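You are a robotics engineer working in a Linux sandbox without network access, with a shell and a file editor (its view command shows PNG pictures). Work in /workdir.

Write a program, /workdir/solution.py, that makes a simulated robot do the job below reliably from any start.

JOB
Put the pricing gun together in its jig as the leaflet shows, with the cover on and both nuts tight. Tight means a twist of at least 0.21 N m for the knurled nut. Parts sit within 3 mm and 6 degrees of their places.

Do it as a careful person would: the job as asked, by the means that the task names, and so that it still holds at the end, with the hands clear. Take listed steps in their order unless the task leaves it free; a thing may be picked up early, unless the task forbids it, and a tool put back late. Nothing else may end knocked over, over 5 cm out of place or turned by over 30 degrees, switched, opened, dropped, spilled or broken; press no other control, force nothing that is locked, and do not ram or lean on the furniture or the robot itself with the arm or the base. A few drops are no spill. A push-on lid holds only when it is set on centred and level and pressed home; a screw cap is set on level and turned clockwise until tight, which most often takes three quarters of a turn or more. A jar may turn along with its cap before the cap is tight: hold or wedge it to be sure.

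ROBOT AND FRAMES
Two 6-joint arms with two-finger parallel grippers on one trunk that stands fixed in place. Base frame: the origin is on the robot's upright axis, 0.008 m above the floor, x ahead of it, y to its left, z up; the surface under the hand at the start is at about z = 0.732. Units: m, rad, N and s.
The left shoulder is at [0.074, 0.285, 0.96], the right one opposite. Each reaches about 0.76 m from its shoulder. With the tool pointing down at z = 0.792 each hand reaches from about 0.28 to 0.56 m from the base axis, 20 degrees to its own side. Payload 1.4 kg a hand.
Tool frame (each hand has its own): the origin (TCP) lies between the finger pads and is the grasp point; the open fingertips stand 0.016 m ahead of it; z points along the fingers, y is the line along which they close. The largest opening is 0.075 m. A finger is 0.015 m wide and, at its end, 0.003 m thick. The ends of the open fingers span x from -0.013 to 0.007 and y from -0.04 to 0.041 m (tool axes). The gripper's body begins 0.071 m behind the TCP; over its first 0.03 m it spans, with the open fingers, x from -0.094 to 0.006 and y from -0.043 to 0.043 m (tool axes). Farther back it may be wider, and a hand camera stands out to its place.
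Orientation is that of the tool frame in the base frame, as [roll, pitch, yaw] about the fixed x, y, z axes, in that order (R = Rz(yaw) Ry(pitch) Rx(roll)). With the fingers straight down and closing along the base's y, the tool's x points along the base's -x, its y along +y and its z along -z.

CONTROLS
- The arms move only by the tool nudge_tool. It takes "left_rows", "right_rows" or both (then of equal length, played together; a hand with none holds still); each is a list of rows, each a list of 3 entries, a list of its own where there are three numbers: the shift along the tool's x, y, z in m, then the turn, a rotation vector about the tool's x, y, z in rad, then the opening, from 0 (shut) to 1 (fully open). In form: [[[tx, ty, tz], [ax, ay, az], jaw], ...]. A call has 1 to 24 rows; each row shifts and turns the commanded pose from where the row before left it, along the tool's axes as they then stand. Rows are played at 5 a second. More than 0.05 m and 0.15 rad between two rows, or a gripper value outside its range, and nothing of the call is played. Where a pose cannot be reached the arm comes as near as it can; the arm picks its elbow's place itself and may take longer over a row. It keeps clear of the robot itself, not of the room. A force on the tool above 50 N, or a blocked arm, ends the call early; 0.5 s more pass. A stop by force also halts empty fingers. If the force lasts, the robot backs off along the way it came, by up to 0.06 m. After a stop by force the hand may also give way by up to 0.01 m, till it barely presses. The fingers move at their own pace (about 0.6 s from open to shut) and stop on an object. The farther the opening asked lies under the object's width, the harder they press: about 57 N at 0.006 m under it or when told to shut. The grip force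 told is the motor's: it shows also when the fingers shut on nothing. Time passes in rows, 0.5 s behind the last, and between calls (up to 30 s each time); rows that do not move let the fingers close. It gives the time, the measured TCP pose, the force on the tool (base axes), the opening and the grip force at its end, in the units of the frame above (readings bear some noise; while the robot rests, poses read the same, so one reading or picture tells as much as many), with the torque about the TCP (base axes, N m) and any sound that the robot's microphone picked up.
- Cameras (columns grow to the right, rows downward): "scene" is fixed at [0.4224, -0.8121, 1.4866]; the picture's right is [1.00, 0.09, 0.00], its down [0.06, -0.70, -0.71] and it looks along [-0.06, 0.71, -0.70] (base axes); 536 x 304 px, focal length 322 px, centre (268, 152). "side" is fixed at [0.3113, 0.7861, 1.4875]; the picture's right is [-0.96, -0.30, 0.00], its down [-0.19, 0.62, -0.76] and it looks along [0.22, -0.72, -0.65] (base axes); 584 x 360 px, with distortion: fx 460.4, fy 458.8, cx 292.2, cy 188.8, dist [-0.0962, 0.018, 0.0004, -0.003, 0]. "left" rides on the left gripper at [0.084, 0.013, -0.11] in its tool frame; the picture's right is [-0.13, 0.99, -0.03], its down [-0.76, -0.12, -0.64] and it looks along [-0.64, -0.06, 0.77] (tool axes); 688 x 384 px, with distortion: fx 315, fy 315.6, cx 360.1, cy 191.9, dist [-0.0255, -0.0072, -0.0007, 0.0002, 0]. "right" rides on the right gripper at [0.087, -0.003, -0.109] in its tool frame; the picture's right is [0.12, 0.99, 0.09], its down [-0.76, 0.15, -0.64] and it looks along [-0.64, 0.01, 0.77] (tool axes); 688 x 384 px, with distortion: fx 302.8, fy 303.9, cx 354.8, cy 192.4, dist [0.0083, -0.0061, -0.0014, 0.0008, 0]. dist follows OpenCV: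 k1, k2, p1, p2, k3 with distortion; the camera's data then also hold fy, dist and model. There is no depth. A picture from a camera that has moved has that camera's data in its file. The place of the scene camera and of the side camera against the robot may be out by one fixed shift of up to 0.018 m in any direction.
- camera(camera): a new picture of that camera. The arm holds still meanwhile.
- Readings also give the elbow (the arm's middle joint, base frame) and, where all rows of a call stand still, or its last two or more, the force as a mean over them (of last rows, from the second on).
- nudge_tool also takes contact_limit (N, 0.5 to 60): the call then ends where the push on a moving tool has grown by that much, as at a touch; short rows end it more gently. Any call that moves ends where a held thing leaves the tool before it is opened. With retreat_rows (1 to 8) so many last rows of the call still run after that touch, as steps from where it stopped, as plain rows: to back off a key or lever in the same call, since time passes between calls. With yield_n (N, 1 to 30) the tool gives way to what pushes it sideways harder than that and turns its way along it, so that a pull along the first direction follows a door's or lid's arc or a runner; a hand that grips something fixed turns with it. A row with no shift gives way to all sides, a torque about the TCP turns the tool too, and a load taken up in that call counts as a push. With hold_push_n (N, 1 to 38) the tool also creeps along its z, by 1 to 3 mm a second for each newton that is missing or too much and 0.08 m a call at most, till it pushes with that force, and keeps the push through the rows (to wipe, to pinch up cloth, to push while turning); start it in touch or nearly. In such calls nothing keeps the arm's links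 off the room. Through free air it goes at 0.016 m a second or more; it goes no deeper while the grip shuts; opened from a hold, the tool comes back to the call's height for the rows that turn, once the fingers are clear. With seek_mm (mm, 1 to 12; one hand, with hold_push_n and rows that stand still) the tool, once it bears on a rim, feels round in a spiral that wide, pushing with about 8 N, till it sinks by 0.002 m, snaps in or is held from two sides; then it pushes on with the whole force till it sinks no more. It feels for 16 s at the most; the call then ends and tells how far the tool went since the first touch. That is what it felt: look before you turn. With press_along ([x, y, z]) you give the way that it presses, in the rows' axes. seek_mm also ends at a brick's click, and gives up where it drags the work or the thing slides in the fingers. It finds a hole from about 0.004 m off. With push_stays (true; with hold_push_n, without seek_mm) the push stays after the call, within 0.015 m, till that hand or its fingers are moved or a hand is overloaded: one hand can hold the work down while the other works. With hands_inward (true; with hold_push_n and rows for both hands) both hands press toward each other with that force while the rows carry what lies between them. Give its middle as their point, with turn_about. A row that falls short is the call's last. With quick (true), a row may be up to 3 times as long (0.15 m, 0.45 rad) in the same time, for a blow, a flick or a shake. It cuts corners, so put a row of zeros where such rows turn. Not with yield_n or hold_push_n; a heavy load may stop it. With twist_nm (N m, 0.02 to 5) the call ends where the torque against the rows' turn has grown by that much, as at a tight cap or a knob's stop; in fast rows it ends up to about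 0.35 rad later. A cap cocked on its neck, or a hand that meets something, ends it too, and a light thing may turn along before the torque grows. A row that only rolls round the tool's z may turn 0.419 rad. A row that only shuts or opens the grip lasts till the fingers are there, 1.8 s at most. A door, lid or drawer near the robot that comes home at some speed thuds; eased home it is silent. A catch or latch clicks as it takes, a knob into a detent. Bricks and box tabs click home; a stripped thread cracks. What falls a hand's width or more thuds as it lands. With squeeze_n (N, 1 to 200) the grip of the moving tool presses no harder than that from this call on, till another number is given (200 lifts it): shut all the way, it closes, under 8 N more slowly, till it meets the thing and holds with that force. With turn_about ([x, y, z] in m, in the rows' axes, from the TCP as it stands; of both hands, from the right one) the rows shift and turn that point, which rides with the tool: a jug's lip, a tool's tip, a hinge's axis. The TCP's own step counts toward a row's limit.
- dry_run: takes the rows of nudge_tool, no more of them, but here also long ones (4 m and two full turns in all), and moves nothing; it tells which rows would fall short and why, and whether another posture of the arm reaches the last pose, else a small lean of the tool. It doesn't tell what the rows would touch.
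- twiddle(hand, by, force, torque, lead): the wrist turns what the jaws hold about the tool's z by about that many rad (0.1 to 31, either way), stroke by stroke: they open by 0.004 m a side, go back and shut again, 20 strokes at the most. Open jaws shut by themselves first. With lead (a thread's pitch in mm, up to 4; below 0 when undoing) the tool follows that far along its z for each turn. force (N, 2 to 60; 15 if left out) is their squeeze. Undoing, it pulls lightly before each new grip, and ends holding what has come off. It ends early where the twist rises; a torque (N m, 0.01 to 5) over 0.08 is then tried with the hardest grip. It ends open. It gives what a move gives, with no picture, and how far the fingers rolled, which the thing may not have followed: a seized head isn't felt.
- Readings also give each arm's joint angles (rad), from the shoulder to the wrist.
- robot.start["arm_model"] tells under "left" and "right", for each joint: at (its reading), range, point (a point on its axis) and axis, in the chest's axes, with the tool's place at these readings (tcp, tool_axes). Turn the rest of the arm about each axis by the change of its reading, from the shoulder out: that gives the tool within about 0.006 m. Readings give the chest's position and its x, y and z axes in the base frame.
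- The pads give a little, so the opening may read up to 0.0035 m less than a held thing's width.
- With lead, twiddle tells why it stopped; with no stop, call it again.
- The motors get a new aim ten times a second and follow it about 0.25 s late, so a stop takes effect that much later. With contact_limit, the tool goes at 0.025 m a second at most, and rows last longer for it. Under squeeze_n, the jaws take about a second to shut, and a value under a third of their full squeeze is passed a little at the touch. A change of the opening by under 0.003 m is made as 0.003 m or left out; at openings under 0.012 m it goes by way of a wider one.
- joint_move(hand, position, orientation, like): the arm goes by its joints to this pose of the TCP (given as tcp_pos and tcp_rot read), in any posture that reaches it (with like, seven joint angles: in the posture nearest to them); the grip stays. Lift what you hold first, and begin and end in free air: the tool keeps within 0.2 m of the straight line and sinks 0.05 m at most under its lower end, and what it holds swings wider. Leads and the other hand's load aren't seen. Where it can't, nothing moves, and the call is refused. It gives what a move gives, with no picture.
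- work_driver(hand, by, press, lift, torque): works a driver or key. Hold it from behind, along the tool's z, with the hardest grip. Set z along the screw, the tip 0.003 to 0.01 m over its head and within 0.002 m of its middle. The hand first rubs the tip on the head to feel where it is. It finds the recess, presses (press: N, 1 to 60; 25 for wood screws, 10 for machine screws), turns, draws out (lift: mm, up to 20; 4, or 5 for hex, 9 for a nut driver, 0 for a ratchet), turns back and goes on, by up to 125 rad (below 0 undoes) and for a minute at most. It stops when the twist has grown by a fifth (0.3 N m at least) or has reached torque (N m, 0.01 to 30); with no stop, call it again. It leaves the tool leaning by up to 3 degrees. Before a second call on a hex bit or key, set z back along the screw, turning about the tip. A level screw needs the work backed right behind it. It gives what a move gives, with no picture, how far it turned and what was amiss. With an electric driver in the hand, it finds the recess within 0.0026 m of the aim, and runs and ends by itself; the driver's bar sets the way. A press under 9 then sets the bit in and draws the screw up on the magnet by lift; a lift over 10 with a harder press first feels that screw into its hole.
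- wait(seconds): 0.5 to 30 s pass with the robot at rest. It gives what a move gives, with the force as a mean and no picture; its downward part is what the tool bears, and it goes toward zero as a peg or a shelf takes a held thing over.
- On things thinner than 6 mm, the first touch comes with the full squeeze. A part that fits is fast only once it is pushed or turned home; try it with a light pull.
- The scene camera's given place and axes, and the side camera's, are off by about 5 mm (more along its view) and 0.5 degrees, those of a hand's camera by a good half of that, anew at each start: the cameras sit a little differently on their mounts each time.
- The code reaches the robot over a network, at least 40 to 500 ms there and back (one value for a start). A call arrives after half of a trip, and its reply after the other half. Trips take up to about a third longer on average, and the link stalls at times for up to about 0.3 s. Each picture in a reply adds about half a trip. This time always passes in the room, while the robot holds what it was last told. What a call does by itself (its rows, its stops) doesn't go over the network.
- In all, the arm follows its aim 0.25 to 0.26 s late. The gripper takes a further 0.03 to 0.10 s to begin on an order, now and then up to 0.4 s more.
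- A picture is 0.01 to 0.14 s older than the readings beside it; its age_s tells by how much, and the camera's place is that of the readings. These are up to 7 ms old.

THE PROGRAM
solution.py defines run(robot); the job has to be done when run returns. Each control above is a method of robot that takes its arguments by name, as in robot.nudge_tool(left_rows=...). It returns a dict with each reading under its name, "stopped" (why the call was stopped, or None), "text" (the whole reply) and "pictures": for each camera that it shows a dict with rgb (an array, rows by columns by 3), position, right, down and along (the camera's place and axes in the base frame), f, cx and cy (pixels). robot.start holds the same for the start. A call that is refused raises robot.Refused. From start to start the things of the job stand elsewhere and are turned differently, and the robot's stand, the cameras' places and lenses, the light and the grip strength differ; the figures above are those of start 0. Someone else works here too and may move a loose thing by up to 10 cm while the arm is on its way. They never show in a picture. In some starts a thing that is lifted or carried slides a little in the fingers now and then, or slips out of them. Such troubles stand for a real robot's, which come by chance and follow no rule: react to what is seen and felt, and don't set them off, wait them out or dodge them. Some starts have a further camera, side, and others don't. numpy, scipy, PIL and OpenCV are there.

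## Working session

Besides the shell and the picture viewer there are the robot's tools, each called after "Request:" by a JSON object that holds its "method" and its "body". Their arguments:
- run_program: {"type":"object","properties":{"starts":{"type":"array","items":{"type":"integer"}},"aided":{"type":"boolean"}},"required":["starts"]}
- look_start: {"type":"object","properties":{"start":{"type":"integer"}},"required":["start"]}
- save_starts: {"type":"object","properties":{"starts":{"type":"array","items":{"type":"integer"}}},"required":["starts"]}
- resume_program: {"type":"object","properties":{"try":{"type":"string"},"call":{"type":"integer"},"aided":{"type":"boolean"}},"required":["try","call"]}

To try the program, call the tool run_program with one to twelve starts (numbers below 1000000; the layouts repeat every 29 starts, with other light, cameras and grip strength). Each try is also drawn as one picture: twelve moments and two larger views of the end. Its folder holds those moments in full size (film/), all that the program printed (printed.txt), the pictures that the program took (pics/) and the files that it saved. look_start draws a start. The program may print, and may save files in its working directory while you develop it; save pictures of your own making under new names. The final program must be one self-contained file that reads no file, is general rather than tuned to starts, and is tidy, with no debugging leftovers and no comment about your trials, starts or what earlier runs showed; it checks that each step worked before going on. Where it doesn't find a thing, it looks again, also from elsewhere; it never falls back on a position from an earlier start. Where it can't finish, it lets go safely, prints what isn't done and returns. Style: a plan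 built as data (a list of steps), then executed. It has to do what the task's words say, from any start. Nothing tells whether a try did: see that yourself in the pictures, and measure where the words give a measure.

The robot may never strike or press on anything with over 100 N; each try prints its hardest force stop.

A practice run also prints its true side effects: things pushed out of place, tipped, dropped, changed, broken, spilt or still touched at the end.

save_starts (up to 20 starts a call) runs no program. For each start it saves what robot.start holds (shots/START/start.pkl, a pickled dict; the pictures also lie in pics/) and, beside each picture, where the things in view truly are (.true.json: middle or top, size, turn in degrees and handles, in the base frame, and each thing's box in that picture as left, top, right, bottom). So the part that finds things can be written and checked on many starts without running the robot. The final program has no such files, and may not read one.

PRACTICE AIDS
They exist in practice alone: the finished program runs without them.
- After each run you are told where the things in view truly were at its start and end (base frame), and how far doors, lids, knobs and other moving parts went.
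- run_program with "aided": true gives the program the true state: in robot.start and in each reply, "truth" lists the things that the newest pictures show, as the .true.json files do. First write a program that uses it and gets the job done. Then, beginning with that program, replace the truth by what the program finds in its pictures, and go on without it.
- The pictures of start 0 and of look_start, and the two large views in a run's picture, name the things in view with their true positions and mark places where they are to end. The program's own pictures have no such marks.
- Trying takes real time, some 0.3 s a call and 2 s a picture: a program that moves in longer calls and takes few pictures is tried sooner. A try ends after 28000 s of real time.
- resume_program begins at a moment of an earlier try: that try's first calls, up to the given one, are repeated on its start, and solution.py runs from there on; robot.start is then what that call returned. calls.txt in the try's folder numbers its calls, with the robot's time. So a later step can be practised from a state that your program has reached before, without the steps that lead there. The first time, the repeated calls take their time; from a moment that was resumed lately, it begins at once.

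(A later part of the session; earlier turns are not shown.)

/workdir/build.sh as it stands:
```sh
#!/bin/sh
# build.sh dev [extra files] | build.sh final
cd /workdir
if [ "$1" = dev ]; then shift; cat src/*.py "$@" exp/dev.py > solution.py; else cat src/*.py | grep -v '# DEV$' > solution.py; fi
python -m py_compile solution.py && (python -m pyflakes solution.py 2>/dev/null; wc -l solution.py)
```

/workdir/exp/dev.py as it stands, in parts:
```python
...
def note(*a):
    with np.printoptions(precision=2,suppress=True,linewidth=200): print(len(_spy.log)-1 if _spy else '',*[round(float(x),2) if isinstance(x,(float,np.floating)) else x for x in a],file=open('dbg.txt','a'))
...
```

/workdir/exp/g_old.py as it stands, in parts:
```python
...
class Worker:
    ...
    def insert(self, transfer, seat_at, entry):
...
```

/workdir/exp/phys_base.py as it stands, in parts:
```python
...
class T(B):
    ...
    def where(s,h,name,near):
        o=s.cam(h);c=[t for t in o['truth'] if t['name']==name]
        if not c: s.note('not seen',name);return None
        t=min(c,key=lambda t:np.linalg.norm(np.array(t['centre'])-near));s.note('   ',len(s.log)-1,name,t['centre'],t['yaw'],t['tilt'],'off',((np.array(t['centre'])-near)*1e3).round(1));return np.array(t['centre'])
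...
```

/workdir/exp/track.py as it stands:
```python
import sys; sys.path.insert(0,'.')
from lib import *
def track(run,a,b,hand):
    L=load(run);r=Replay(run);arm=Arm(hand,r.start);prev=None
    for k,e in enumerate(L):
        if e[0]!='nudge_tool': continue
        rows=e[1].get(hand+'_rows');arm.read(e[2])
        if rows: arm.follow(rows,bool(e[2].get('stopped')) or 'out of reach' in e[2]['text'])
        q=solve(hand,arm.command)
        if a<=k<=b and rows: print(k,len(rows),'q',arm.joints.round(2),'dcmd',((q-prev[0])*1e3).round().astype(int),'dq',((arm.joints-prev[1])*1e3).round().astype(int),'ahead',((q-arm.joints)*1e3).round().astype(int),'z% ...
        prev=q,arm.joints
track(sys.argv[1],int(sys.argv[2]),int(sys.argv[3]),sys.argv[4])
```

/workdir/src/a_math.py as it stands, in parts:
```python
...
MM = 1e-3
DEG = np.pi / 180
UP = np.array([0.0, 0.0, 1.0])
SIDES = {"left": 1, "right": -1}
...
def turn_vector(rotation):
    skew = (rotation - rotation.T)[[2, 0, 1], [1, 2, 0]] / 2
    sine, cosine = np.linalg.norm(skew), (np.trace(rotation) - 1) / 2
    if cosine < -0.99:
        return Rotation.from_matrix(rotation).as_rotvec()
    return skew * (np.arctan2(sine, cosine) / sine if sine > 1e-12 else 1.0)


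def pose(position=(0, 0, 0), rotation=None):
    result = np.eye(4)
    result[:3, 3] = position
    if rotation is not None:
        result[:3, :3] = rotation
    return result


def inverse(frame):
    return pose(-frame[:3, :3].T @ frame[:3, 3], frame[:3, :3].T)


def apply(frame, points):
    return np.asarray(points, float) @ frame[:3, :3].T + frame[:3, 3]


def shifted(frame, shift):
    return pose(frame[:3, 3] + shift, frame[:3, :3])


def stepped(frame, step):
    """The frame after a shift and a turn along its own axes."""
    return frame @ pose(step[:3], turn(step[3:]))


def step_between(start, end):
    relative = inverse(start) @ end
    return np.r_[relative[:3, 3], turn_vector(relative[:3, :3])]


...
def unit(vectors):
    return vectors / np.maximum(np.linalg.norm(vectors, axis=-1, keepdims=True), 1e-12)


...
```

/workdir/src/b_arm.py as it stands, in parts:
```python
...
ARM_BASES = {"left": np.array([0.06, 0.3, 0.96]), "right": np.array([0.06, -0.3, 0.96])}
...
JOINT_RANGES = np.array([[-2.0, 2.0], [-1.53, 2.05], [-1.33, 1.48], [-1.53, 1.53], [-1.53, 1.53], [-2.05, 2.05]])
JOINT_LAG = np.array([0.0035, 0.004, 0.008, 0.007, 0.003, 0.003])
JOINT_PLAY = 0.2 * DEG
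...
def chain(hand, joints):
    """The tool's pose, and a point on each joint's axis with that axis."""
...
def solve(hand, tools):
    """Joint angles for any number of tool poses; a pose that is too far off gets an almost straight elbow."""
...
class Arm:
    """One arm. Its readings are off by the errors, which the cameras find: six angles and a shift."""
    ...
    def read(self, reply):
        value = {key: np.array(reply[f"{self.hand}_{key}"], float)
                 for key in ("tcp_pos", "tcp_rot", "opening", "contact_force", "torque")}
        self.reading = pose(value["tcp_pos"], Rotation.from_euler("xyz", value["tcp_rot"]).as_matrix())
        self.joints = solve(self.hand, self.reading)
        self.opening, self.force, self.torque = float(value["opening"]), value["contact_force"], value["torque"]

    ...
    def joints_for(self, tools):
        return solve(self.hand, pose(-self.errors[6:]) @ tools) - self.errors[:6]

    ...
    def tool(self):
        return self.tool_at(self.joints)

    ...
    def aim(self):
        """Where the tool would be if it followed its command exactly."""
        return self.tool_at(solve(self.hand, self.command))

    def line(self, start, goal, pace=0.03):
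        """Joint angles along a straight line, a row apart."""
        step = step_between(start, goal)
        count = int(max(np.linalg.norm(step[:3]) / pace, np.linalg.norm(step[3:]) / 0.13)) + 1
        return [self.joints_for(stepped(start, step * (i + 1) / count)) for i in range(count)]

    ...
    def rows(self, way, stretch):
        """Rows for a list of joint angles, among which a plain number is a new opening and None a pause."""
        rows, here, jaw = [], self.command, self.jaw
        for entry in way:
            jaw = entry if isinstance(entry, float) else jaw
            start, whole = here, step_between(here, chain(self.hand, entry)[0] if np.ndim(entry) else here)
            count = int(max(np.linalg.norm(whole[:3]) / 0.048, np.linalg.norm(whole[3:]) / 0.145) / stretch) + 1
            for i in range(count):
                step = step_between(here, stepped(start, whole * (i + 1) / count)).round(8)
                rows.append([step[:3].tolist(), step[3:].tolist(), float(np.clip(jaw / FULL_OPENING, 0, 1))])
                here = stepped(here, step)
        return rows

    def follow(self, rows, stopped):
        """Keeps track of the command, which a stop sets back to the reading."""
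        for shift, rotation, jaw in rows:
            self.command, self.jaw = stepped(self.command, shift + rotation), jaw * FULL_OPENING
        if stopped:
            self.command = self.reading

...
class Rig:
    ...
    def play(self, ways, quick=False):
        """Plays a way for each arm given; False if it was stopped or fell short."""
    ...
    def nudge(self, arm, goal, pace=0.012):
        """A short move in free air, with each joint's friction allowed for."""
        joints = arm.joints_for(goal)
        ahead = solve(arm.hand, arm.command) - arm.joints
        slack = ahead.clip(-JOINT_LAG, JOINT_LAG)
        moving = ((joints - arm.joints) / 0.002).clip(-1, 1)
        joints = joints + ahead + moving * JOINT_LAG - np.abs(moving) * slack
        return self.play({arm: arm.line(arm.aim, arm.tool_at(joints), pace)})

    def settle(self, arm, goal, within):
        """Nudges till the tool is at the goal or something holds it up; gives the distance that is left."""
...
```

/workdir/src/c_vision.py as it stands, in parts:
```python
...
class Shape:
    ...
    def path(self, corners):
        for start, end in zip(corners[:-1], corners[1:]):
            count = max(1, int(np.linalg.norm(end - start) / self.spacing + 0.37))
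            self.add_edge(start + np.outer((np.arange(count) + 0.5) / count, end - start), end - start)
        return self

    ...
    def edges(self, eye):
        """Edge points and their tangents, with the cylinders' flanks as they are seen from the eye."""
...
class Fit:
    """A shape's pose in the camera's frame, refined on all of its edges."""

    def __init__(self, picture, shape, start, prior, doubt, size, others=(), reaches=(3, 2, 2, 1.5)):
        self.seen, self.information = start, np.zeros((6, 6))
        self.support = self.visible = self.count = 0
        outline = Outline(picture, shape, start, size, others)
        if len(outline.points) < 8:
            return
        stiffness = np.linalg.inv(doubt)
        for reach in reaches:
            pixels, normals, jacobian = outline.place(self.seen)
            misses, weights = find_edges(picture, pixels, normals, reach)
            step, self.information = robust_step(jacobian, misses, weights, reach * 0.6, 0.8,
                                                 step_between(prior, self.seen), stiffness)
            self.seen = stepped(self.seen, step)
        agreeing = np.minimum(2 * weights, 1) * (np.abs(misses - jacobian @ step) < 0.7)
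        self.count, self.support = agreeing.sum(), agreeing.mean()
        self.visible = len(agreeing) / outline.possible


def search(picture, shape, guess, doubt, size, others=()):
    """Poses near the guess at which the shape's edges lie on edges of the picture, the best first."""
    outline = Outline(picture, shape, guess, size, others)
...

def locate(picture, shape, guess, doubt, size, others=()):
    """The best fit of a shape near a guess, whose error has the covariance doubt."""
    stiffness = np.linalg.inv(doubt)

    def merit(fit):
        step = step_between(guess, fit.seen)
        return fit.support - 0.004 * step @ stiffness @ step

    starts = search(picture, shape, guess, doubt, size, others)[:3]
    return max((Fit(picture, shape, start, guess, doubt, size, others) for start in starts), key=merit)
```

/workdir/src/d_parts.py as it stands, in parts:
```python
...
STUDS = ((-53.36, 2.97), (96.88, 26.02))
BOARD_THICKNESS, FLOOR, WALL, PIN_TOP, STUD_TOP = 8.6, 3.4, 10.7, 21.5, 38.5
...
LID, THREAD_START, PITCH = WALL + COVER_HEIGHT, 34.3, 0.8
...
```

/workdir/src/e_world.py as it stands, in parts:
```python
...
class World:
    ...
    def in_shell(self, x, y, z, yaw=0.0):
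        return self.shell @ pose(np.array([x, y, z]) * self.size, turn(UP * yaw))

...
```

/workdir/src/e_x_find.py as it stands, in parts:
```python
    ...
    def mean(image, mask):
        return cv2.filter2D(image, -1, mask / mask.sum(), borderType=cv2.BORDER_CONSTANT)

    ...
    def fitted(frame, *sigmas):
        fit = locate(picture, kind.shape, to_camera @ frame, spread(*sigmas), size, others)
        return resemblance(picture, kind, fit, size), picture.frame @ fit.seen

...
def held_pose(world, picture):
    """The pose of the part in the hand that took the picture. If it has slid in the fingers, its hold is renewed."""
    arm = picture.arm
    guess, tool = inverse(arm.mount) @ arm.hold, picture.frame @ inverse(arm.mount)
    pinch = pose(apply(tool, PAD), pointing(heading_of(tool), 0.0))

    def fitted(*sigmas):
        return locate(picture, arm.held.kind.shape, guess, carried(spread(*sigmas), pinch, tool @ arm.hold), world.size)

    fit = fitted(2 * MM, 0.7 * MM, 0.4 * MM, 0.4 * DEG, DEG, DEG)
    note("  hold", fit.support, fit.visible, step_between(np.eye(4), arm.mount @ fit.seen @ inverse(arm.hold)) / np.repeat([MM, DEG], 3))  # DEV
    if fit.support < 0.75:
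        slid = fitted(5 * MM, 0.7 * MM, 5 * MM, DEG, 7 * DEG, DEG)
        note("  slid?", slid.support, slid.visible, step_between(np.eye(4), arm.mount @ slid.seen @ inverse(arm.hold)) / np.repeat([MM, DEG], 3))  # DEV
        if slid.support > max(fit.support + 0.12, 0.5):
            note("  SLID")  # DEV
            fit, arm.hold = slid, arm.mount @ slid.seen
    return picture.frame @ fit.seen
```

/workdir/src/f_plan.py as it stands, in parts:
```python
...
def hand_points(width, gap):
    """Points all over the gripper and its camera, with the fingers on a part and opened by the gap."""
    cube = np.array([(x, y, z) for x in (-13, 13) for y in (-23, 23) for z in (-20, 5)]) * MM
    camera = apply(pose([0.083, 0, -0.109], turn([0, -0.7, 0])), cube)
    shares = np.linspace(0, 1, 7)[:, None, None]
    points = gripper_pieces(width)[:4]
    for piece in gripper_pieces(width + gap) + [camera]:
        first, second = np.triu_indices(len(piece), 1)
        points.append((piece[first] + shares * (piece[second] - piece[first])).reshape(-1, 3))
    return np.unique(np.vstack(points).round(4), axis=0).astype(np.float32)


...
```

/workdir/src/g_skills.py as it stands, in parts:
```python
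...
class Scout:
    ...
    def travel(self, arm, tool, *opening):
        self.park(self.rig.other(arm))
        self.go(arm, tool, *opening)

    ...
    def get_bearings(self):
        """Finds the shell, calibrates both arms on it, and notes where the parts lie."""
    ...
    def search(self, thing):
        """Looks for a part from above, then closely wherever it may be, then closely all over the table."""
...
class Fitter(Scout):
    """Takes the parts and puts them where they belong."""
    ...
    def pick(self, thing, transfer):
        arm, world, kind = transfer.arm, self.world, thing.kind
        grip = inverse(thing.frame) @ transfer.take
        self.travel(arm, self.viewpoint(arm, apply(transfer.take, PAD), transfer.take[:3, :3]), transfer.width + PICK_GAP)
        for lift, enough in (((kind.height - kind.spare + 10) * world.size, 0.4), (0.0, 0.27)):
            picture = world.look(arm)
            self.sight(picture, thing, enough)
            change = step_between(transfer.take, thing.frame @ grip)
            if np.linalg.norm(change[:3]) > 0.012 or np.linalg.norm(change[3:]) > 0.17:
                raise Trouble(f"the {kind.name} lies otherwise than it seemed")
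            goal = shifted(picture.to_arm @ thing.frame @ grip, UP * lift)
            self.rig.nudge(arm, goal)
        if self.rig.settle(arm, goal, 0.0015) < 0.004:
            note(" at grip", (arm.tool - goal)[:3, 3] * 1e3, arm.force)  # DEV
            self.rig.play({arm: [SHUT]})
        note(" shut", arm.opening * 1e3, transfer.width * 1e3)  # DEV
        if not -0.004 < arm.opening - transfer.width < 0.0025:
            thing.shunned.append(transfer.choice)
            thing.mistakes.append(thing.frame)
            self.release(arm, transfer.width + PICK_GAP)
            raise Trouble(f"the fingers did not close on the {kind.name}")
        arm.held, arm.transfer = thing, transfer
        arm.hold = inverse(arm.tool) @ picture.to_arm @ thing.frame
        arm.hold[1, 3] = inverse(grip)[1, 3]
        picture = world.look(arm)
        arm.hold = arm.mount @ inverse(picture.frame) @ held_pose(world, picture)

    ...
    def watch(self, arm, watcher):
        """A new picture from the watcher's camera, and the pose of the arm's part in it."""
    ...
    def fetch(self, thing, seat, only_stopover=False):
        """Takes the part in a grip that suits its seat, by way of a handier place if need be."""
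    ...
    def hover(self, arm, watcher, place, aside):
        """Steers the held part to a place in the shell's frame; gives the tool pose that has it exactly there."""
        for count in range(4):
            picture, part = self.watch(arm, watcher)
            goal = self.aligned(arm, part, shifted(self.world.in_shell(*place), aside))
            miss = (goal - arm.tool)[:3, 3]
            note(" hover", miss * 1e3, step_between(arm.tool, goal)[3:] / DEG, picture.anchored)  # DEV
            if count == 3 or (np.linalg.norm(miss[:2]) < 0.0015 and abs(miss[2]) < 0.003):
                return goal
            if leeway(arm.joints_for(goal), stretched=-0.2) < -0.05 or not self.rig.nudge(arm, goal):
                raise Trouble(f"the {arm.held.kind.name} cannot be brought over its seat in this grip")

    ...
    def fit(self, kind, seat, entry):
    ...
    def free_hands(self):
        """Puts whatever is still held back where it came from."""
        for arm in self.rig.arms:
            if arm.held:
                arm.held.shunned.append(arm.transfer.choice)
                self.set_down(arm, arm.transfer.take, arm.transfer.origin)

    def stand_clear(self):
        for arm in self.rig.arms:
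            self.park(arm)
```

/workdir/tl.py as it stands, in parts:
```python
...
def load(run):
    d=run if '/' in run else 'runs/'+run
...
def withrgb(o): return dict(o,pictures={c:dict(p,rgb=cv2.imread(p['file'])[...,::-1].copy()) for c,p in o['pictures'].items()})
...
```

View /workdir/v/a.png

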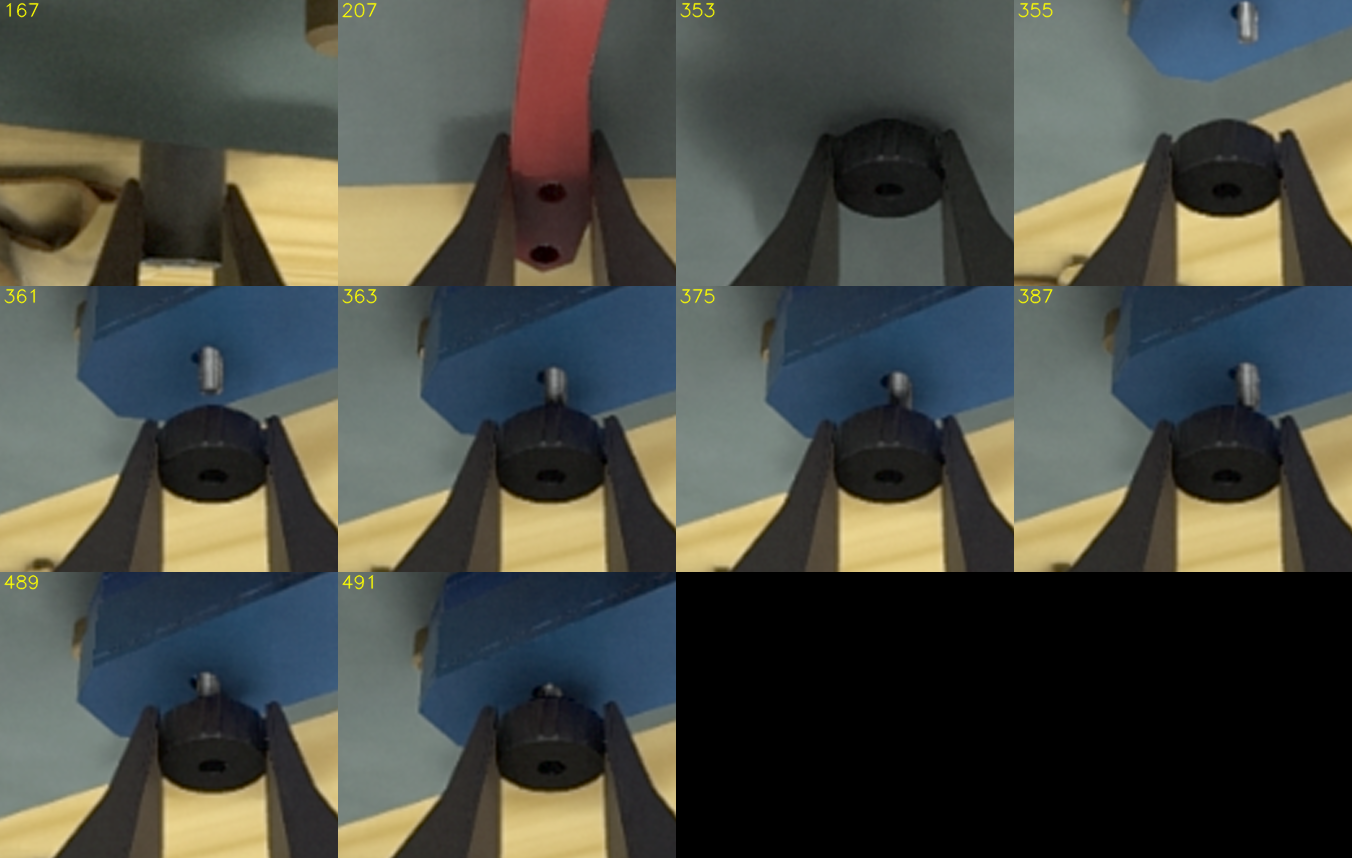

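```bash
cd /workdir && export OMP_NUM_THREADS=1 && cat > exp/fric.py <<'EOF'
import sys; sys.path.insert(0,'.')
from lib import *
import matplotlib; matplotlib.use('Agg'); import matplotlib.pyplot as plt
EOF
python -c "import matplotlib" ; cat > exp/fric.py <<'EOF'
import sys,re; sys.path.insert(0,'.')
from lib import *
from scipy.optimize import least_squares
def data(run,hand,upto=10**9):
    L=load(run);arm=Arm(hand,withrgb(L[0][2]));out=[]
    free=set()
    for l in open('runs/'+run+'/dbg.txt'):
        w=l.split()
        if len(w)>1 and w[1] in('hover','sight'): free.add(int(w[0])-1)
        if len(w)>1 and w[1]=='at': free.add(int(w[0]))
    for k,e in enumerate(L[:upto]):
        if e[0]!='nudge_tool': continue
        if 'twist_nm' in e[1]: break
        rows=e[1].get(hand+'_rows');c0,r0=arm.command,arm.reading;arm.read(e[2])
        if not rows: continue
        if bool(e[2].get('stopped')) or 'out of reach' in e[2]['text']: break
        arm.follow(rows,False)
        if k in free or k<27: out.append((k,len(rows),c0,r0,arm.command,arm.reading,np.array(e[2][hand+'_joint angles'])))
    return out
if __name__=='__main__':
  for run in sys.argv[1:]:
    for hand in SIDES:
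        d=data(run,hand)
        if len(d)<15: continue
        C0,R0,C,R=(np.array([x[i] for x in d]) for i in (2,3,4,5));q,q0=solve(hand,R),solve(hand,R0);O=pose([.45,0,.8])
        Dm=lambda p:stepped(O,p[:6])@inverse(O)
        dc=solve(hand,C)-solve(hand,C0);dq=q-q0;sg=np.sign(dq);big=np.abs(dq)>.012;short=np.array([x[1]<6 for x in d])[:,None]
        def res(p): return (solve(hand,Dm(p)@C)-q-sg*p[6:12]*np.where(short,1,p[12]))
        f=least_squares(lambda p:np.r_[res(p)[big]*1e3,p[:6]*100],np.r_[np.zeros(6),JOINT_LAG,1],loss='soft_l1',f_scale=3);r=res(f.x)
        print(run,hand,len(d),'D',(f.x[:6]*1e3).round(1),'lag',(f.x[6:12]*1e3).round(1),'long %.1f'%f.x[12],'sd',np.array([r[big[:,j],j].std()*1e3 for j in range(6)]).round(1))
  print(np.c_[q[:5],[x[6] for x in d[:5]]])
EOF
python exp/fric.py 015_start60 015_start32 013_start1 013_start5 013_start9 013_start10
```

```text
015_start60 left 103 D [-1.  -0.8 -0.8  2.9  3.3  0.7] lag [0.8 7.  3.8 2.4 4.2 3. ] long 1.0 sd [2.7 4.3 8.6 5.8 2.8 3.4]
015_start60 right 18 D [ 0.6  0.9  0.6  2.2 -1.8  0.2] lag [1.4 4.8 3.9 2.  5.  3.9] long 1.0 sd [2.6 1.9 3.4 3.8 2.9 2.2]
015_start32 right 16 D [-0.8  0.3 -0.6 -0.2  3.3 -0.6] lag [2.  7.6 5.1 3.9 3.1 2.9] long 1.1 sd [1.6 3.5 4.9 5.  2.2 1.9]
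013_start1 left 46 D [ 0.6  0.1 -0.7  2.8 -0.1  0.2] lag [2.5 4.8 0.7 1.5 2.9 3.4] long 1.2 sd [2.4 3.2 5.3 3.8 2.1 3.4]
013_start1 right 56 D [-0.2 -0.4  0.3 -3.1  2.5 -1.3] lag [1.5 8.4 6.1 3.4 3.7 4.1] long 0.9 sd [ 3.5  5.9 11.   8.   2.   3.7]
013_start5 left 51 D [-0.8 -0.2 -0.4  1.2 -0.3 -1.6] lag [1.8 6.4 1.8 1.9 4.1 4.2] long 0.9 sd [2.7 4.7 8.1 5.7 4.  3.2]
013_start5 right 35 D [ 0.   0.  -0.3 -1.1  0.3 -1.5] lag [1.  5.7 2.  1.1 2.4 1.8] long 1.1 sd [1.4 4.2 6.9 6.6 1.5 2.9]
013_start9 left 32 D [-0.5 -0.1 -0.7  1.7  2.6  1.4] lag [1.7 5.4 1.9 3.7 3.1 3.3] long 1.0 sd [3.3 5.  9.5 5.8 2.2 3.2]
013_start9 right 25 D [-2.  -0.2 -1.2 -2.1  3.8  1.1] lag [2.2 5.8 5.3 1.8 2.4 2.7] long 1.4 sd [1.5 3.4 5.5 4.4 2.1 2.9]
013_start10 right 57 D [-0.1 -0.3 -1.4 -2.6  4.  -1.3] lag [1.2 8.1 1.9 1.1 5.1 6. ] long 0.6 sd [ 2.7  7.2 11.4  6.6  2.6  3.7]
[[ 0.508  0.399 -0.001  1.311 -0.058  0.403  0.508  0.4    0.     1.569  1.312  1.513  0.401]
 [ 0.357  0.726 -0.562  1.234  0.041  0.251  0.358  0.728  0.     1.007  1.236  1.613  0.251]
 [-0.     0.729 -0.551  1.246  0.013  0.055  0.     0.73   0.     1.019  1.246  1.583  0.054]
 [-0.097  0.275  0.177  1.267  0.005 -0.039 -0.094  0.276  0.     1.747  1.267  1.578 -0.04 ]
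 [ 0.587  1.049 -0.89   1.371 -0.014  0.043  0.588  1.049  0.     0.681  1.372  1.557  0.044]]Traceback (most recent call last):
  File "<string>", line 1, in <module>
    import matplotlib
ModuleNotFoundError: No module named 'matplotlib'
```

```bash
cd /workdir && export OMP_NUM_THREADS=1 && cat > /tmp/t.py <<'EOF'
import sys; sys.path.insert(0,'.'); sys.path.insert(0,'exp')
from fric import *
d=data('015_start60','left')
for k,n,c0,r0,c,r,J in d[8:92]:
    e=(r-c)[:3,3]*1e3;m=(c-c0)[:3,3]*1e3;rot=turn_vector(r[:3,:3]@c[:3,:3].T)*1e3
    f=lambda v,w=4:' '.join('%*.0f'%(w,x) for x in v)
    print('%3d %2d'%(k,n),'p',f(c[:3,3]*1e3,3),'m',f(m),' e',' '.join('%4.1f'%x for x in e),' r',f(rot,3))
EOF
python /tmp/t.py
```

```text
 43 14 p 579  65 830 m  301 -266 -100  e -1.2  1.1  0.7  r   4   2  -2
 45 10 p 677  33 778 m   98  -32  -52  e -2.4 -0.0 -1.0  r   5   3   4
 48  2 p 677  32 752 m   -8    1  -11  e  3.3 -1.5  7.8  r  -5 -18  -4
 57 14 p 500 429 827 m   94  403   -4  e -0.2  0.7  1.6  r   1  -8  -4
 59  4 p 491 432 783 m   -9    3  -44  e  0.7 -0.9  3.5  r  -5  -5   5
 67  5 p 490 425 827 m   -8  -10    1  e -1.4  0.5 -2.7  r  -5   9   3
 69  4 p 491 431 788 m    0    7  -39  e  0.4 -1.6  2.6  r   3  -6   2
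 74  1 p 494 432 771 m    3    2    5  e -3.3 -0.6 -3.5  r   2   8   2
 77 10 p 514 217 827 m   20 -215   56  e -1.2 -1.2  0.3  r  -2  -0   2
 79  4 p 511 217 790 m   -3   -0  -38  e  1.3  0.1  2.2  r  -5  -1   2
 87 10 p 372 -21 826 m -145 -236   -1  e -0.5 -1.3  1.2  r   3  -4   5
 89  4 p 372 -14 784 m   -0    6  -42  e -0.4 -1.8  3.2  r   3  -8  -0
 91  2 p 371 -14 762 m   -1    0  -22  e  0.3 -2.1  3.2  r  -2 -10  -1
 94 12 p 473 226 826 m  102  240   64  e -0.5 -0.8 -2.5  r   1   7  -2
 96  4 p 472 227 788 m   -1    2  -37  e  0.1 -1.3  3.1  r  -2  -3   3
104 13 p 389 -123 828 m  -80 -352    3  e -0.1 -2.1  2.1  r  -4  -4   1
106  4 p 400 -129 791 m   11   -6  -37  e -0.3 -0.7  0.3  r   3  -2   5
112  1 p 397 -127 769 m   -0    1   -7  e -0.5  0.8 -1.8  r   5   1   5
115 13 p 480 185 827 m   83  312   58  e -1.7 -1.3 -2.4  r   1   6  -4
117  4 p 478 187 788 m   -2    2  -39  e  0.3 -1.7  3.3  r  -5  -3   1
140 11 p 361  58 826 m   83 -273 -105  e -0.2  0.0  2.1  r   1   0   5
142  4 p 367  66 787 m    6    9  -39  e  0.6 -2.1  3.3  r   2  -5   5
144  2 p 366  67 766 m   -0    1  -22  e  0.5 -1.5  3.5  r   2  -7   0
147 13 p 555 151 827 m  188   84   62  e -0.9 -2.3  0.4  r  -5  -3  -9
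149  4 p 553 154 788 m   -2    3  -40  e -0.5 -3.6  3.5  r  -1  -1  -0
151  1 p 555 157 793 m    2    3    5  e -1.9 -2.8  0.4  r  -1   0   0
175 11 p 386  58 826 m  108 -272 -105  e -1.9 -1.4  0.8  r  -3   1  -1
177  4 p 392  66 785 m    5    7  -41  e  0.1 -1.9  3.2  r   1  -9   1
182  1 p 395  64 770 m    4    1    4  e -2.9  0.3 -3.1  r   5   8  -2
185  9 p 549 198 827 m  154  135   57  e -0.2 -0.9  3.5  r   0  -6   3
187  4 p 547 201 787 m   -3    3  -41  e -0.7 -2.2  3.6  r   1  -5   0
189  1 p 549 203 790 m    2    2    3  e -1.0 -3.6  2.8  r  -2  -6   2
197  6 p 576 333 827 m   28  129    0  e -0.6 -2.1  3.2  r   2  -4  -7
199  4 p 576 335 782 m   -0    2  -46  e -0.3 -1.3  4.9  r  -1   0  -2
205  1 p 578 337 769 m    4   -1   10  e -1.2 -0.8 -0.6  r   1   4   2
215  2 p 409 100 825 m    4   -5    0  e -0.5  0.4 -0.1  r   5  -1   7
217  4 p 415  99 784 m    5   -1  -42  e  1.1 -1.6  3.3  r   5  -9  -8
219  2 p 415 101 761 m    0    2  -23  e  1.3 -2.6  3.4  r   7  -6  -5
222  9 p 507 144 826 m   93   43   65  e -0.0 -3.1  1.3  r   0  -2  -8
224  4 p 507 147 789 m   -1    3  -37  e -0.7 -2.2  2.6  r  -3   1   0
233 14 p 365 300 826 m  -42   44    0  e -1.3 -2.8 -0.5  r  -1   5  -7
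235  4 p 362 315 782 m   -2   15  -44  e  0.2 -2.0  2.4  r  -1  -7  -3
240  1 p 365 315 761 m    3    0    2  e -2.3 -2.2 -1.0  r   4   2  -1
248  4 p 563  93 790 m    4   -4  -38  e  0.7 -1.2  2.4  r   4  -7   3
257 10 p 353 -67 826 m -206 -163   -1  e -2.0 -1.3 -3.2  r   6  13  -3
259  4 p 357 -65 780 m    4    2  -46  e -0.7 -4.3  3.6  r  -8  -4  -3
261  3 p 355 -64 755 m   -2    1  -25  e  0.1 -3.5  5.6  r  -3  -5  -1
264 13 p 522 181 826 m  167  245   71  e -1.0 -1.9  1.2  r   2   3  -5
266  3 p 520 181 799 m   -1   -0  -27  e -0.5 -1.7  3.6  r   1  -0  -2
347  8 p 403  27 828 m -120 -151    2  e  0.2 -2.1 -4.1  r   8   5   4
349  4 p 421  16 789 m   18  -11  -39  e -1.8 -3.1  0.2  r   5   3   5
351  3 p 417  22 760 m   -4    6  -29  e -0.3 -5.0  2.8  r   1  -2   7
354 12 p 558  39 829 m  141   18   69  e -2.1 -4.9  1.7  r   1  -4  -5
356  3 p 564  42 805 m    6    3  -24  e -3.8 -4.3 -4.0  r   6  12   1
358  1 p 566  43 809 m    2    1    4  e -4.1 -3.5 -4.9  r   8  15   0
360  1 p 564  37 810 m   -2   -6    1  e -0.4 -1.3 -3.1  r   6   6   1
366  1 p 558  38 808 m   -0    0   16  e -2.1 -0.7 -4.7  r  14   5   3
368  1 p 563  36 809 m    4   -1    1  e  1.4 -2.8  5.1  r   6 -16   3
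370  1 p 560  38 800 m   -2    2   -9  e  1.1 -3.9  4.7  r   6  -9   3
372  1 p 561  41 800 m    0    3    0  e -0.0 -7.0  1.6  r  -2  -6  -2
378  1 p 561  46 808 m   -0    0   21  e -5.0 -4.9 -6.3  r  -2  18  -6
380  2 p 570  40 812 m    9   -6    5  e -2.7 -2.8 -0.5  r  -1   4   1
382  2 p 560  38 801 m  -10   -2  -12  e  2.6 -1.8  5.6  r   3 -15   2
384  1 p 558  34 799 m   -1   -4   -2  e  0.1 -0.6  1.9  r   7  -1   0
390  1 p 562  42 808 m   -0    0   22  e -4.2 -4.6 -4.1  r  -0  12  -0
392  1 p 565  44 809 m    3    2    1  e -2.1 -5.3 -3.3  r   4   5   1
394  1 p 564  43 809 m   -2   -1    0  e -2.1 -3.6 -4.4  r  11   6   1
396  1 p 565  37 815 m    1   -6    5  e -4.2 -2.0 -6.4  r  13  10  -5
402  1 p 558  40 808 m   -0    0   16  e -2.9 -1.1 -6.6  r   7   7   3
404  1 p 564  39 808 m    6   -1    0  e  0.4 -3.8  4.3  r   0 -15   4
406  2 p 559  44 797 m   -5    5  -11  e  0.7 -5.0  4.2  r  -2 -12   5
408  2 p 569  41 810 m    9   -3   13  e -1.0 -4.2  0.9  r  -1   2   2
414  1 p 558  42 808 m   -0    0   21  e -2.8 -1.4 -5.2  r  18  10   4
416  2 p 564  29 812 m    6  -12    5  e  0.8 -2.2  2.9  r   5  -4   1
418  2 p 556  39 798 m   -8    9  -15  e  0.5 -5.7  4.1  r  -5  -9   1
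420  1 p 563  40 806 m    6    2    8  e -2.0 -5.4 -0.4  r  -2   2  -0
433  3 p 403  27 828 m  -21    7   -1  e -0.6 -3.0 -1.5  r   1   5  -1
435  5 p 427  13 786 m   24  -14  -42  e -3.2 -2.0  1.0  r   5   4   9
437  3 p 424  19 760 m   -3    5  -26  e -1.1 -4.4  3.4  r   2  -4   2
440 12 p 558  39 829 m  135   21   68  e  0.2 -4.4  3.5  r  -6  -4  -1
442  3 p 561  43 803 m    3    4  -26  e -2.9 -4.7 -1.5  r   0   9  -1
444  1 p 565  42 809 m    4   -1    6  e -3.8 -4.1 -1.9  r  -1   8  -2
450  1 p 561  44 808 m   -0    0   20  e -5.2 -2.3 -6.1  r   3  14  -2
452  1 p 567  38 809 m    6   -6    1  e  0.1 -1.8  2.2  r  -1  -3   4
```

```bash
cd /workdir && export OMP_NUM_THREADS=1 && sed -n 45,47p runs/015_start60/calls.txt | cut -c1-200; cat > /tmp/t.py <<'EOF'
import sys; sys.path.insert(0,'.'); sys.path.insert(0,'exp')
from fric import *
import fric
orig=Arm.follow
for a,b in ((8,8),(5,5),(4,8),(8,4),(4,4),(8,3),(4,3)):
    Arm.follow=lambda s,rows,st:orig(s,[[np.round(r[0],a).tolist(),np.round(r[1],b).tolist(),r[2]] for r in rows],st)
    o=[]
    for run,hand in (('015_start60','left'),('013_start1','right'),('013_start10','right'),('013_start5','left')):
        d=data(run,hand);e=np.array([(x[5]-x[4])[:3,3]*1e3 for x in d]);o.append(np.sqrt((e[:,:2]**2).sum(1).mean()).round(2))
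        if a==b==8: print(run,[x.mean(0).round(1).tolist() for x in np.array_split(e,5)])
    print(a,b,np.array(o))
EOF
python /tmp/t.py
```

```text
45 80.2 s nudge_tool
46 80.3 s camera
47 81.7 s nudge_tool
015_start60 [[-0.2, -0.4, 1.1], [-0.6, -1.6, 1.6], [-0.9, -2.6, 0.8], [-1.1, -3.2, -0.5], [-1.9, -2.9, -0.6]]
013_start1 [[0.5, 0.3, 1.4], [-0.3, -1.1, -2.7], [-0.6, -0.2, 0.9], [-0.3, -0.5, 2.4], [-0.1, -0.5, -1.0]]
013_start10 [[-0.2, -0.3, -0.1], [1.5, 0.8, 1.4], [0.7, 0.7, 1.3], [0.5, 0.4, 0.5], [1.1, -0.0, -0.1]]
013_start5 [[0.0, -0.4, -0.1], [-0.3, 0.6, 1.0], [-0.7, -0.0, 0.1], [0.0, -1.4, 1.4], [-1.0, -1.3, -0.0]]
8 8 [3.3  2.1  2.14 2.2 ]
5 5 [3.28 2.11 2.16 2.21]
4 8 [2.05 2.12 1.92 2.04]
8 4 [3.28 2.09 2.13 2.25]
4 4 [2.05 2.1  1.91 2.07]
8 3 [5.68 2.34 2.6  2.51]
4 3 [3.99 2.37 2.73 2.38]
```

```bash
cd /workdir && export OMP_NUM_THREADS=1 && python - <<'EOF'
p='exp/fric.py';s=open(p).read()
s=s.replace("def data(","_orig=Arm.follow\nArm.follow=lambda s,rows,st:_orig(s,[[np.round(r[0],4).tolist(),np.round(r[1],4).tolist(),r[2]] for r in rows],st)\ndef data(",1)
s=s.replace("  print(np.c_[q[:5],[x[6] for x in d[:5]]])\n","")
open(p,'w').write(s)
p='exp/track.py';s=open(p).read()
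s=s.replace("from lib import *","sys.path.insert(0,'exp')\nfrom fric import *");open(p,'w').write(s)
EOF
python exp/fric.py 015_start60 013_start1 013_start5 013_start9 013_start10; python exp/track.py 015_start60 354 400 left | sed 's/q \[[^]]*\] //'
```

```text
015_start60 left 103 D [-0.8  0.6 -1.4  2.9  2.9  0.4] lag [1.4 7.1 3.3 2.8 4.3 3.3] long 0.8 sd [1.8 3.9 7.5 5.8 2.4 2.8]
015_start60 right 18 D [-0.1  0.4  0.4  1.2 -0.6 -0.2] lag [1.4 5.1 3.3 1.2 4.7 3.7] long 1.1 sd [2.6 1.8 3.4 3.9 2.8 2.2]
013_start1 left 46 D [-0.1  0.3 -0.5  2.9  0.6  0.8] lag [2.2 4.3 1.  1.3 2.6 2.9] long 1.4 sd [2.3 3.2 5.4 3.4 2.1 3.4]
013_start1 right 56 D [-0.4 -0.4 -0.9 -3.5  2.5 -1.3] lag [1.5 8.4 6.  3.  3.7 4.1] long 0.9 sd [ 3.5  6.  11.2  8.3  2.1  3.7]
013_start5 left 51 D [-0.7  0.  -0.5  1.5  0.  -1.3] lag [2.1 6.3 1.9 2.1 3.9 3.9] long 0.9 sd [2.  4.3 7.4 5.5 3.9 2.9]
013_start5 right 35 D [-0.6 -0.1 -0.7 -1.8  1.  -0.7] lag [1.7 7.5 1.7 2.1 3.5 2.9] long 0.8 sd [1.4 4.1 7.2 6.7 1.4 3.1]
013_start9 left 32 D [-1.   0.1 -0.5  1.5  2.1  0.7] lag [1.7 5.3 1.7 3.6 2.9 3. ] long 1.1 sd [3.1 5.  9.9 6.2 2.2 2.9]
013_start9 right 25 D [-2.1 -0.1 -1.4 -1.9  3.8  1.3] lag [2.2 5.7 5.  1.6 2.3 2.5] long 1.4 sd [1.4 3.3 5.4 4.3 2.  2.8]
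013_start10 right 57 D [-0.7 -0.5 -1.9 -2.8  4.6 -1. ] lag [1.1 8.3 1.7 0.5 5.3 6.3] long 0.5 sd [ 2.7  6.6 10.1  5.9  2.7  3.8]
354 12 dcmd [  170   390 -1038   645   -72  -181] dq [  169   379 -1008   628   -72  -177] ahead [  4  14 -24  14   2  -2] z1.0
356 3 dcmd [   8  -53  210 -210    1    8] dq [   8  -30  184 -190    1    3] ahead [ 4 -9  1 -6  2  4] z-4.7
358 1 dcmd [  0 -10   5  -5  -9   1] dq [ 1 -9  5 -3 -9  3] ahead [  3 -10   1  -8   2   2] z-5.7
360 1 dcmd [-10  -3   3  -4   4 -11] dq [-3 -2 -4 -7  5 -5] ahead [ -4 -11   8  -5   1  -4] z-3.8
362 5 dcmd [ -3  21  28 -33   3  -7] dq [ -4  -2  30 -31  -2  -4] ahead [-2 13  6 -8  6 -7] z8.2
364 10 dcmd [  1 -10  20 -10   0   1] dq [  1  -6  14 -14  -4  -3] ahead [-1  9 12 -3 10 -3] z8.3
366 1 dcmd [  0 -18 -29  47   0   0] dq [-1 -6 -5 39  1  0] ahead [ -1  -4 -12   5  10  -3] z-5.3
368 1 dcmd [  3  23 -47  20   5   1] dq [  1   8 -51  18   2   1] ahead [ 1 12 -7  7 13 -2] z4.6
370 1 dcmd [  2   6  22 -16   4   1] dq [ 1 16  3 -1  7 -1] ahead [ 2  2 12 -8 10  0] z4.1
372 1 dcmd [  3 -11  20 -11  -6   4] dq [  0  -7  25 -22   2   2] ahead [ 5 -2  7  2  2  2] z1.0
374 4 dcmd [  1  17  19 -29 -13   4] dq [  3  -2  11 -14  -1   3] ahead [  3  16  15 -12 -10   3] z12.7
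376 10 dcmd [ 3 -3  6 -3  1  3] dq [ 3  4 -8 -5  0  3] ahead [  3   9  29 -11  -9   2] z13.4
378 1 dcmd [  0 -24 -37  61   0   0] dq [ 0 -7  2 47  1  2] ahead [  2  -7 -10   3 -10   0] z-6.8
380 2 dcmd [ -4  20 -49  -5  -5   1] dq [ -1   2 -35 -13 -13   0] ahead [ -1  11 -24  11  -3   1] z-1.0
382 2 dcmd [ -7   7  24   4  11 -11] dq [-5  7  2 12  0 -5] ahead [-3 10 -2  4  8 -5] z5.1
384 1 dcmd [ -5   2   6 -11   7  -9] dq [-5  9  4 -2 10 -8] ahead [-4  3  0 -6  5 -6] z1.3
386 4 dcmd [  6  16  24 -46  -9  10] dq [  1   1   6 -30  -3   1] ahead [  0  18  18 -22  -2   3] z14.2
388 10 dcmd [  7 -14  27 -13   3   7] dq [  5 -11  20 -18   8   5] ahead [  2  15  24 -17  -7   4] z15.0
390 1 dcmd [  0 -26 -39  65   0   0] dq [ 0 -9 -2 45 -3  0] ahead [  3  -2 -13   4  -5   4] z-4.6
392 1 dcmd [  3 -11  20 -26  -8   6] dq [  1  -4   5 -22 -16   6] ahead [ 4 -8  3  0  4  4] z-3.8
394 1 dcmd [ 1 -5  8 -2  9 -9] dq [ 2 -3  9  0  4 -5] ahead [  3 -10   2  -2   8   0] z-4.9
396 1 dcmd [ -6   0 -17   3   5 -10] dq [-5 -8  4 -5  9 -4] ahead [  2  -2 -19   7   5  -6] z-6.9
398 6 dcmd [ -5  29  29 -38 -11   2] dq [  0   7  16 -33  -5  -5] ahead [-3 19 -6  2 -2  2] z8.9
400 10 dcmd [  1 -20  39 -19   0   1] dq [ -1 -15  32 -28  -7   2] ahead [-1 14  1 11  5  1] z8.6
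```

```bash
cd /workdir && export OMP_NUM_THREADS=1 && cat > /tmp/t.py <<'EOF'
import sys; sys.path.insert(0,'.'); sys.path.insert(0,'exp')
from fric import *
S=[]
for run in '015_start60 015_start32 013_start1 013_start5 013_start9 013_start10 012_start1 012_start5 012_start10'.split():
  for hand in SIDES:
    d=data(run,hand);ks={x[0] for x in d}
    for k,n,c0,r0,c,r,J in d:
        if n<6 and (k-2 in ks or k-1 in ks):
            q0,q,a0,a=(solve(hand,x) for x in (r0,r,c0,c));T,P,A=chain(hand,q);Jac=np.cross(A,apply(T,UP*.02)-P).T
            rad=unit(np.r_[(T[:2,3]-ARM_BASES[hand][:2]),0]);B=np.array([rad,np.cross(UP,rad),UP])
            S.append((a0-q0,a-a0,a-q,B@Jac,(c-c0)[2,3]))
A0,DC,A1,JJ,DZ=(np.array([s[i] for s in S]) for i in range(5));print(len(S))
def res(p):
    lag,cen,keep=p[:6],p[6:12],p[12];ex=(A0-cen)-(A0-cen).clip(-lag,lag)
    pred=cen+keep*ex+(A0-cen-ex+DC).clip(-lag,lag)
    return A1-pred
cart=lambda p:np.einsum('nij,nj->ni',JJ,res(p))*1e3
p0=np.r_[JOINT_LAG,np.zeros(6),1];print('now',np.sqrt((cart(p0)**2).mean(0)))
f=least_squares(lambda p:np.r_[cart(p).ravel(),res(p).ravel()*100],p0,loss='soft_l1',f_scale=2);print(f.x*1e3,np.sqrt((cart(f.x)**2).mean(0)))
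print('down',np.sqrt((cart(f.x)[DZ<-.01]**2).mean(0)),(DZ<-.01).sum(),'small',np.sqrt((cart(f.x)[DZ>-.01]**2).mean(0)))
print(res(f.x).std(0)*1e3);print(np.corrcoef(res(f.x).T).round(1))
EOF
python /tmp/t.py
```

```text
263
now [1.951 1.006 2.619]
[  2.287   6.432   2.958   2.401   3.054   3.44   -0.414  -1.585  -0.73   -0.676   0.096  -0.199 225.343] [1.036 0.841 1.416]
down [0.956 0.8   1.077] 144 small [1.126 0.888 1.741]
[1.863 4.358 7.534 5.936 2.668 2.561]
[[ 1.  -0.  -0.   0.   0.4  0.5]
 [-0.   1.  -0.8  0.7  0.  -0. ]
 [-0.  -0.8  1.  -0.9 -0.1 -0.1]
 [ 0.   0.7 -0.9  1.   0.1  0. ]
 [ 0.4  0.  -0.1  0.1  1.   0.3]
 [ 0.5 -0.  -0.1  0.   0.3  1. ]]
```

```bash
cd /workdir && export OMP_NUM_THREADS=1 && python - <<'EOF'
p='src/b_arm.py';s=open(p).read()
s=s.replace(".round(8)",".round(4)")
s=s.replace("JOINT_LAG = np.array([0.0035, 0.004, 0.008, 0.007, 0.003, 0.003])","JOINT_LAG = np.array([0.0023, 0.0064, 0.003, 0.0024, 0.003, 0.0034])")
a=s.index('        joints = arm.joints_for(goal)\n        ahead');b=s.index('        return self.play({arm: arm.line(arm.aim, arm.tool_at')
s=s[:a]+'''        slack = (solve(arm.hand, arm.command) - arm.joints).clip(-JOINT_LAG, JOINT_LAG)
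        arm.command = stepped(arm.command, 0.25 * step_between(arm.command, chain(arm.hand, arm.joints + slack)[0]))
        joints = arm.joints_for(goal)
        moving = ((joints - arm.joints) / 0.002).clip(-1, 1)
        joints = joints + moving * JOINT_LAG + (1 - np.abs(moving)) * slack
'''+s[b:]
open(p,'w').write(s)

p='src/c_vision.py';s=open(p).read()
a=s.index('def locate(')
s=s[:a]+'''def locate(picture, shape, guess, doubt, size, others=()):
    """The best fit of a shape near a guess, whose error has the covariance doubt."""
    starts = search(picture, shape, guess, doubt, size, others)[:3]
    return max((Fit(picture, shape, start, guess, doubt, size, others) for start in starts), key=lambda fit: fit.merit)
'''
s=s.replace("        self.support = self.visible = self.count = 0\n","        self.support = self.visible = self.count = self.merit = self.shift = 0\n")
s=s.replace('''        self.visible = len(agreeing) / outline.possible
''','''        self.visible = len(agreeing) / outline.possible
        off_prior = step_between(prior, self.seen)
        self.merit = self.support - 0.004 * off_prior @ stiffness @ off_prior
        self.shift = np.sqrt(np.mean((jacobian @ off_prior) ** 2))
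''')
s=s.replace('''"""A shape's pose in the camera's frame, refined on all of its edges."""''','''"""A shape's pose in the camera's frame, refined on its edges; shift is how many pixels it is from the prior."""''')
open(p,'w').write(s)
p='src/e_x_find.py';s=open(p).read()
s=s.replace("if slid.support > max(fit.support + 0.12, 0.5):","if slid.merit > max(fit.merit + 0.12, 0.55) and slid.shift > 1.5:")
s=s.replace('note("  slid?", slid.support, slid.visible,','note("  slid?", slid.merit, fit.merit, slid.shift,')
s=s.replace("slid = fitted(5 * MM, 0.7 * MM, 5 * MM, DEG, 7 * DEG, DEG)","slid = fitted(3.5 * MM, 0.7 * MM, 2.5 * MM, DEG, 5 * DEG, DEG)")
open(p,'w').write(s)
p='src/g_skills.py';s=open(p).read()
s=s.replace("self.rig.settle(arm, goal, 0.0015) < 0.004","self.rig.settle(arm, goal, 0.002) < 0.0045")
s=s.replace("if count == 3 or (np.linalg.norm(miss[:2]) < 0.0015 and abs(miss[2]) < 0.003):","if count == 3 or (np.linalg.norm(miss[:2]) < 0.004 and -0.008 < miss[2] < 0.003):")
open(p,'w').write(s)
EOF
cat > exp/s5.py <<'EOF'
def run(robot):
    f=Fitter(robot);W=f.world;rig=f.rig;f.get_bearings();seat=(*STUDS[1],THREAD_START);th=W.things[-2]
    for _ in range(4):
        try: tr=f.fetch(th,seat);break
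        except Trouble as e: print(e)
    arm=tr.arm;f.travel(arm,tr.put);rnd=np.random.default_rng(1)
    def see():
        pic,part=f.watch(arm,arm);return (W.in_shell(*STUDS[1],STUD_TOP)-part)[:3,3]
    for n in range(36):
        v='ABCD'[n%4];D={'A':8,'B':4,'C':4,'D':5}[v];a=rnd.uniform(0,6.28)
        goal=f.hover(arm,arm,(*STUDS[1],STUD_TOP+5),np.array([np.cos(a),np.sin(a),0])*0.0025)
        rig.nudge(arm,shifted(goal,-(5+D)*MM*UP),0.004);m=m0=see();ms=[];lag0=(arm.tool-arm.aim)[:3,3]*1e3
        if m[2]<0.003:
            z=arm.aim[2,3]
            if v=='D':
                for _ in range(3):
                    c=pose([*(arm.tool[:2,3]+m[:2]),z],arm.aim[:3,:3]);u=unit(m*[1,1,0]);w=np.cross(UP,u)
                    rig.play({arm:[arm.joints_for(shifted(c,(u*p+w*q)*MM)) for p,q in ((0,0),(2,3),(4,-3),(6,3),(8,-3),(8,0),(0,0))]})
                    m=see();ms.append(m*1e3)
                    if m[2]>0.003: break
            else:
                c=pose([*(arm.tool[:2,3]+m[:2]),z],arm.aim[:3,:3])
                rig.play({arm:[arm.joints_for(shifted(c,r*MM*np.array([np.cos(i*0.8),np.sin(i*0.8),0]))) for i,r in enumerate(np.r_[np.linspace(3,8 if v=='C' else 11,22),4,0])]})
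                m=see();ms.append(m*1e3)
        note('TRIAL',v,'IN' if m[2]>0.003 else 'no','err',(m0[:2]*1e3+2.5*np.array([np.cos(a),np.sin(a)])).round(1),'lag',lag0.round(0),(m0*1e3).round(1),*[x.round(1) for x in ms])
        rig.play({arm:arm.line(arm.aim,shifted(arm.aim,UP*(arm.tool[2,3]-arm.aim[2,3]+0.009+max(m[2],0))))})
    f.free_hands();f.stand_clear()
EOF
./build.sh dev exp/s5.py
```

```text
1803 solution.py
```

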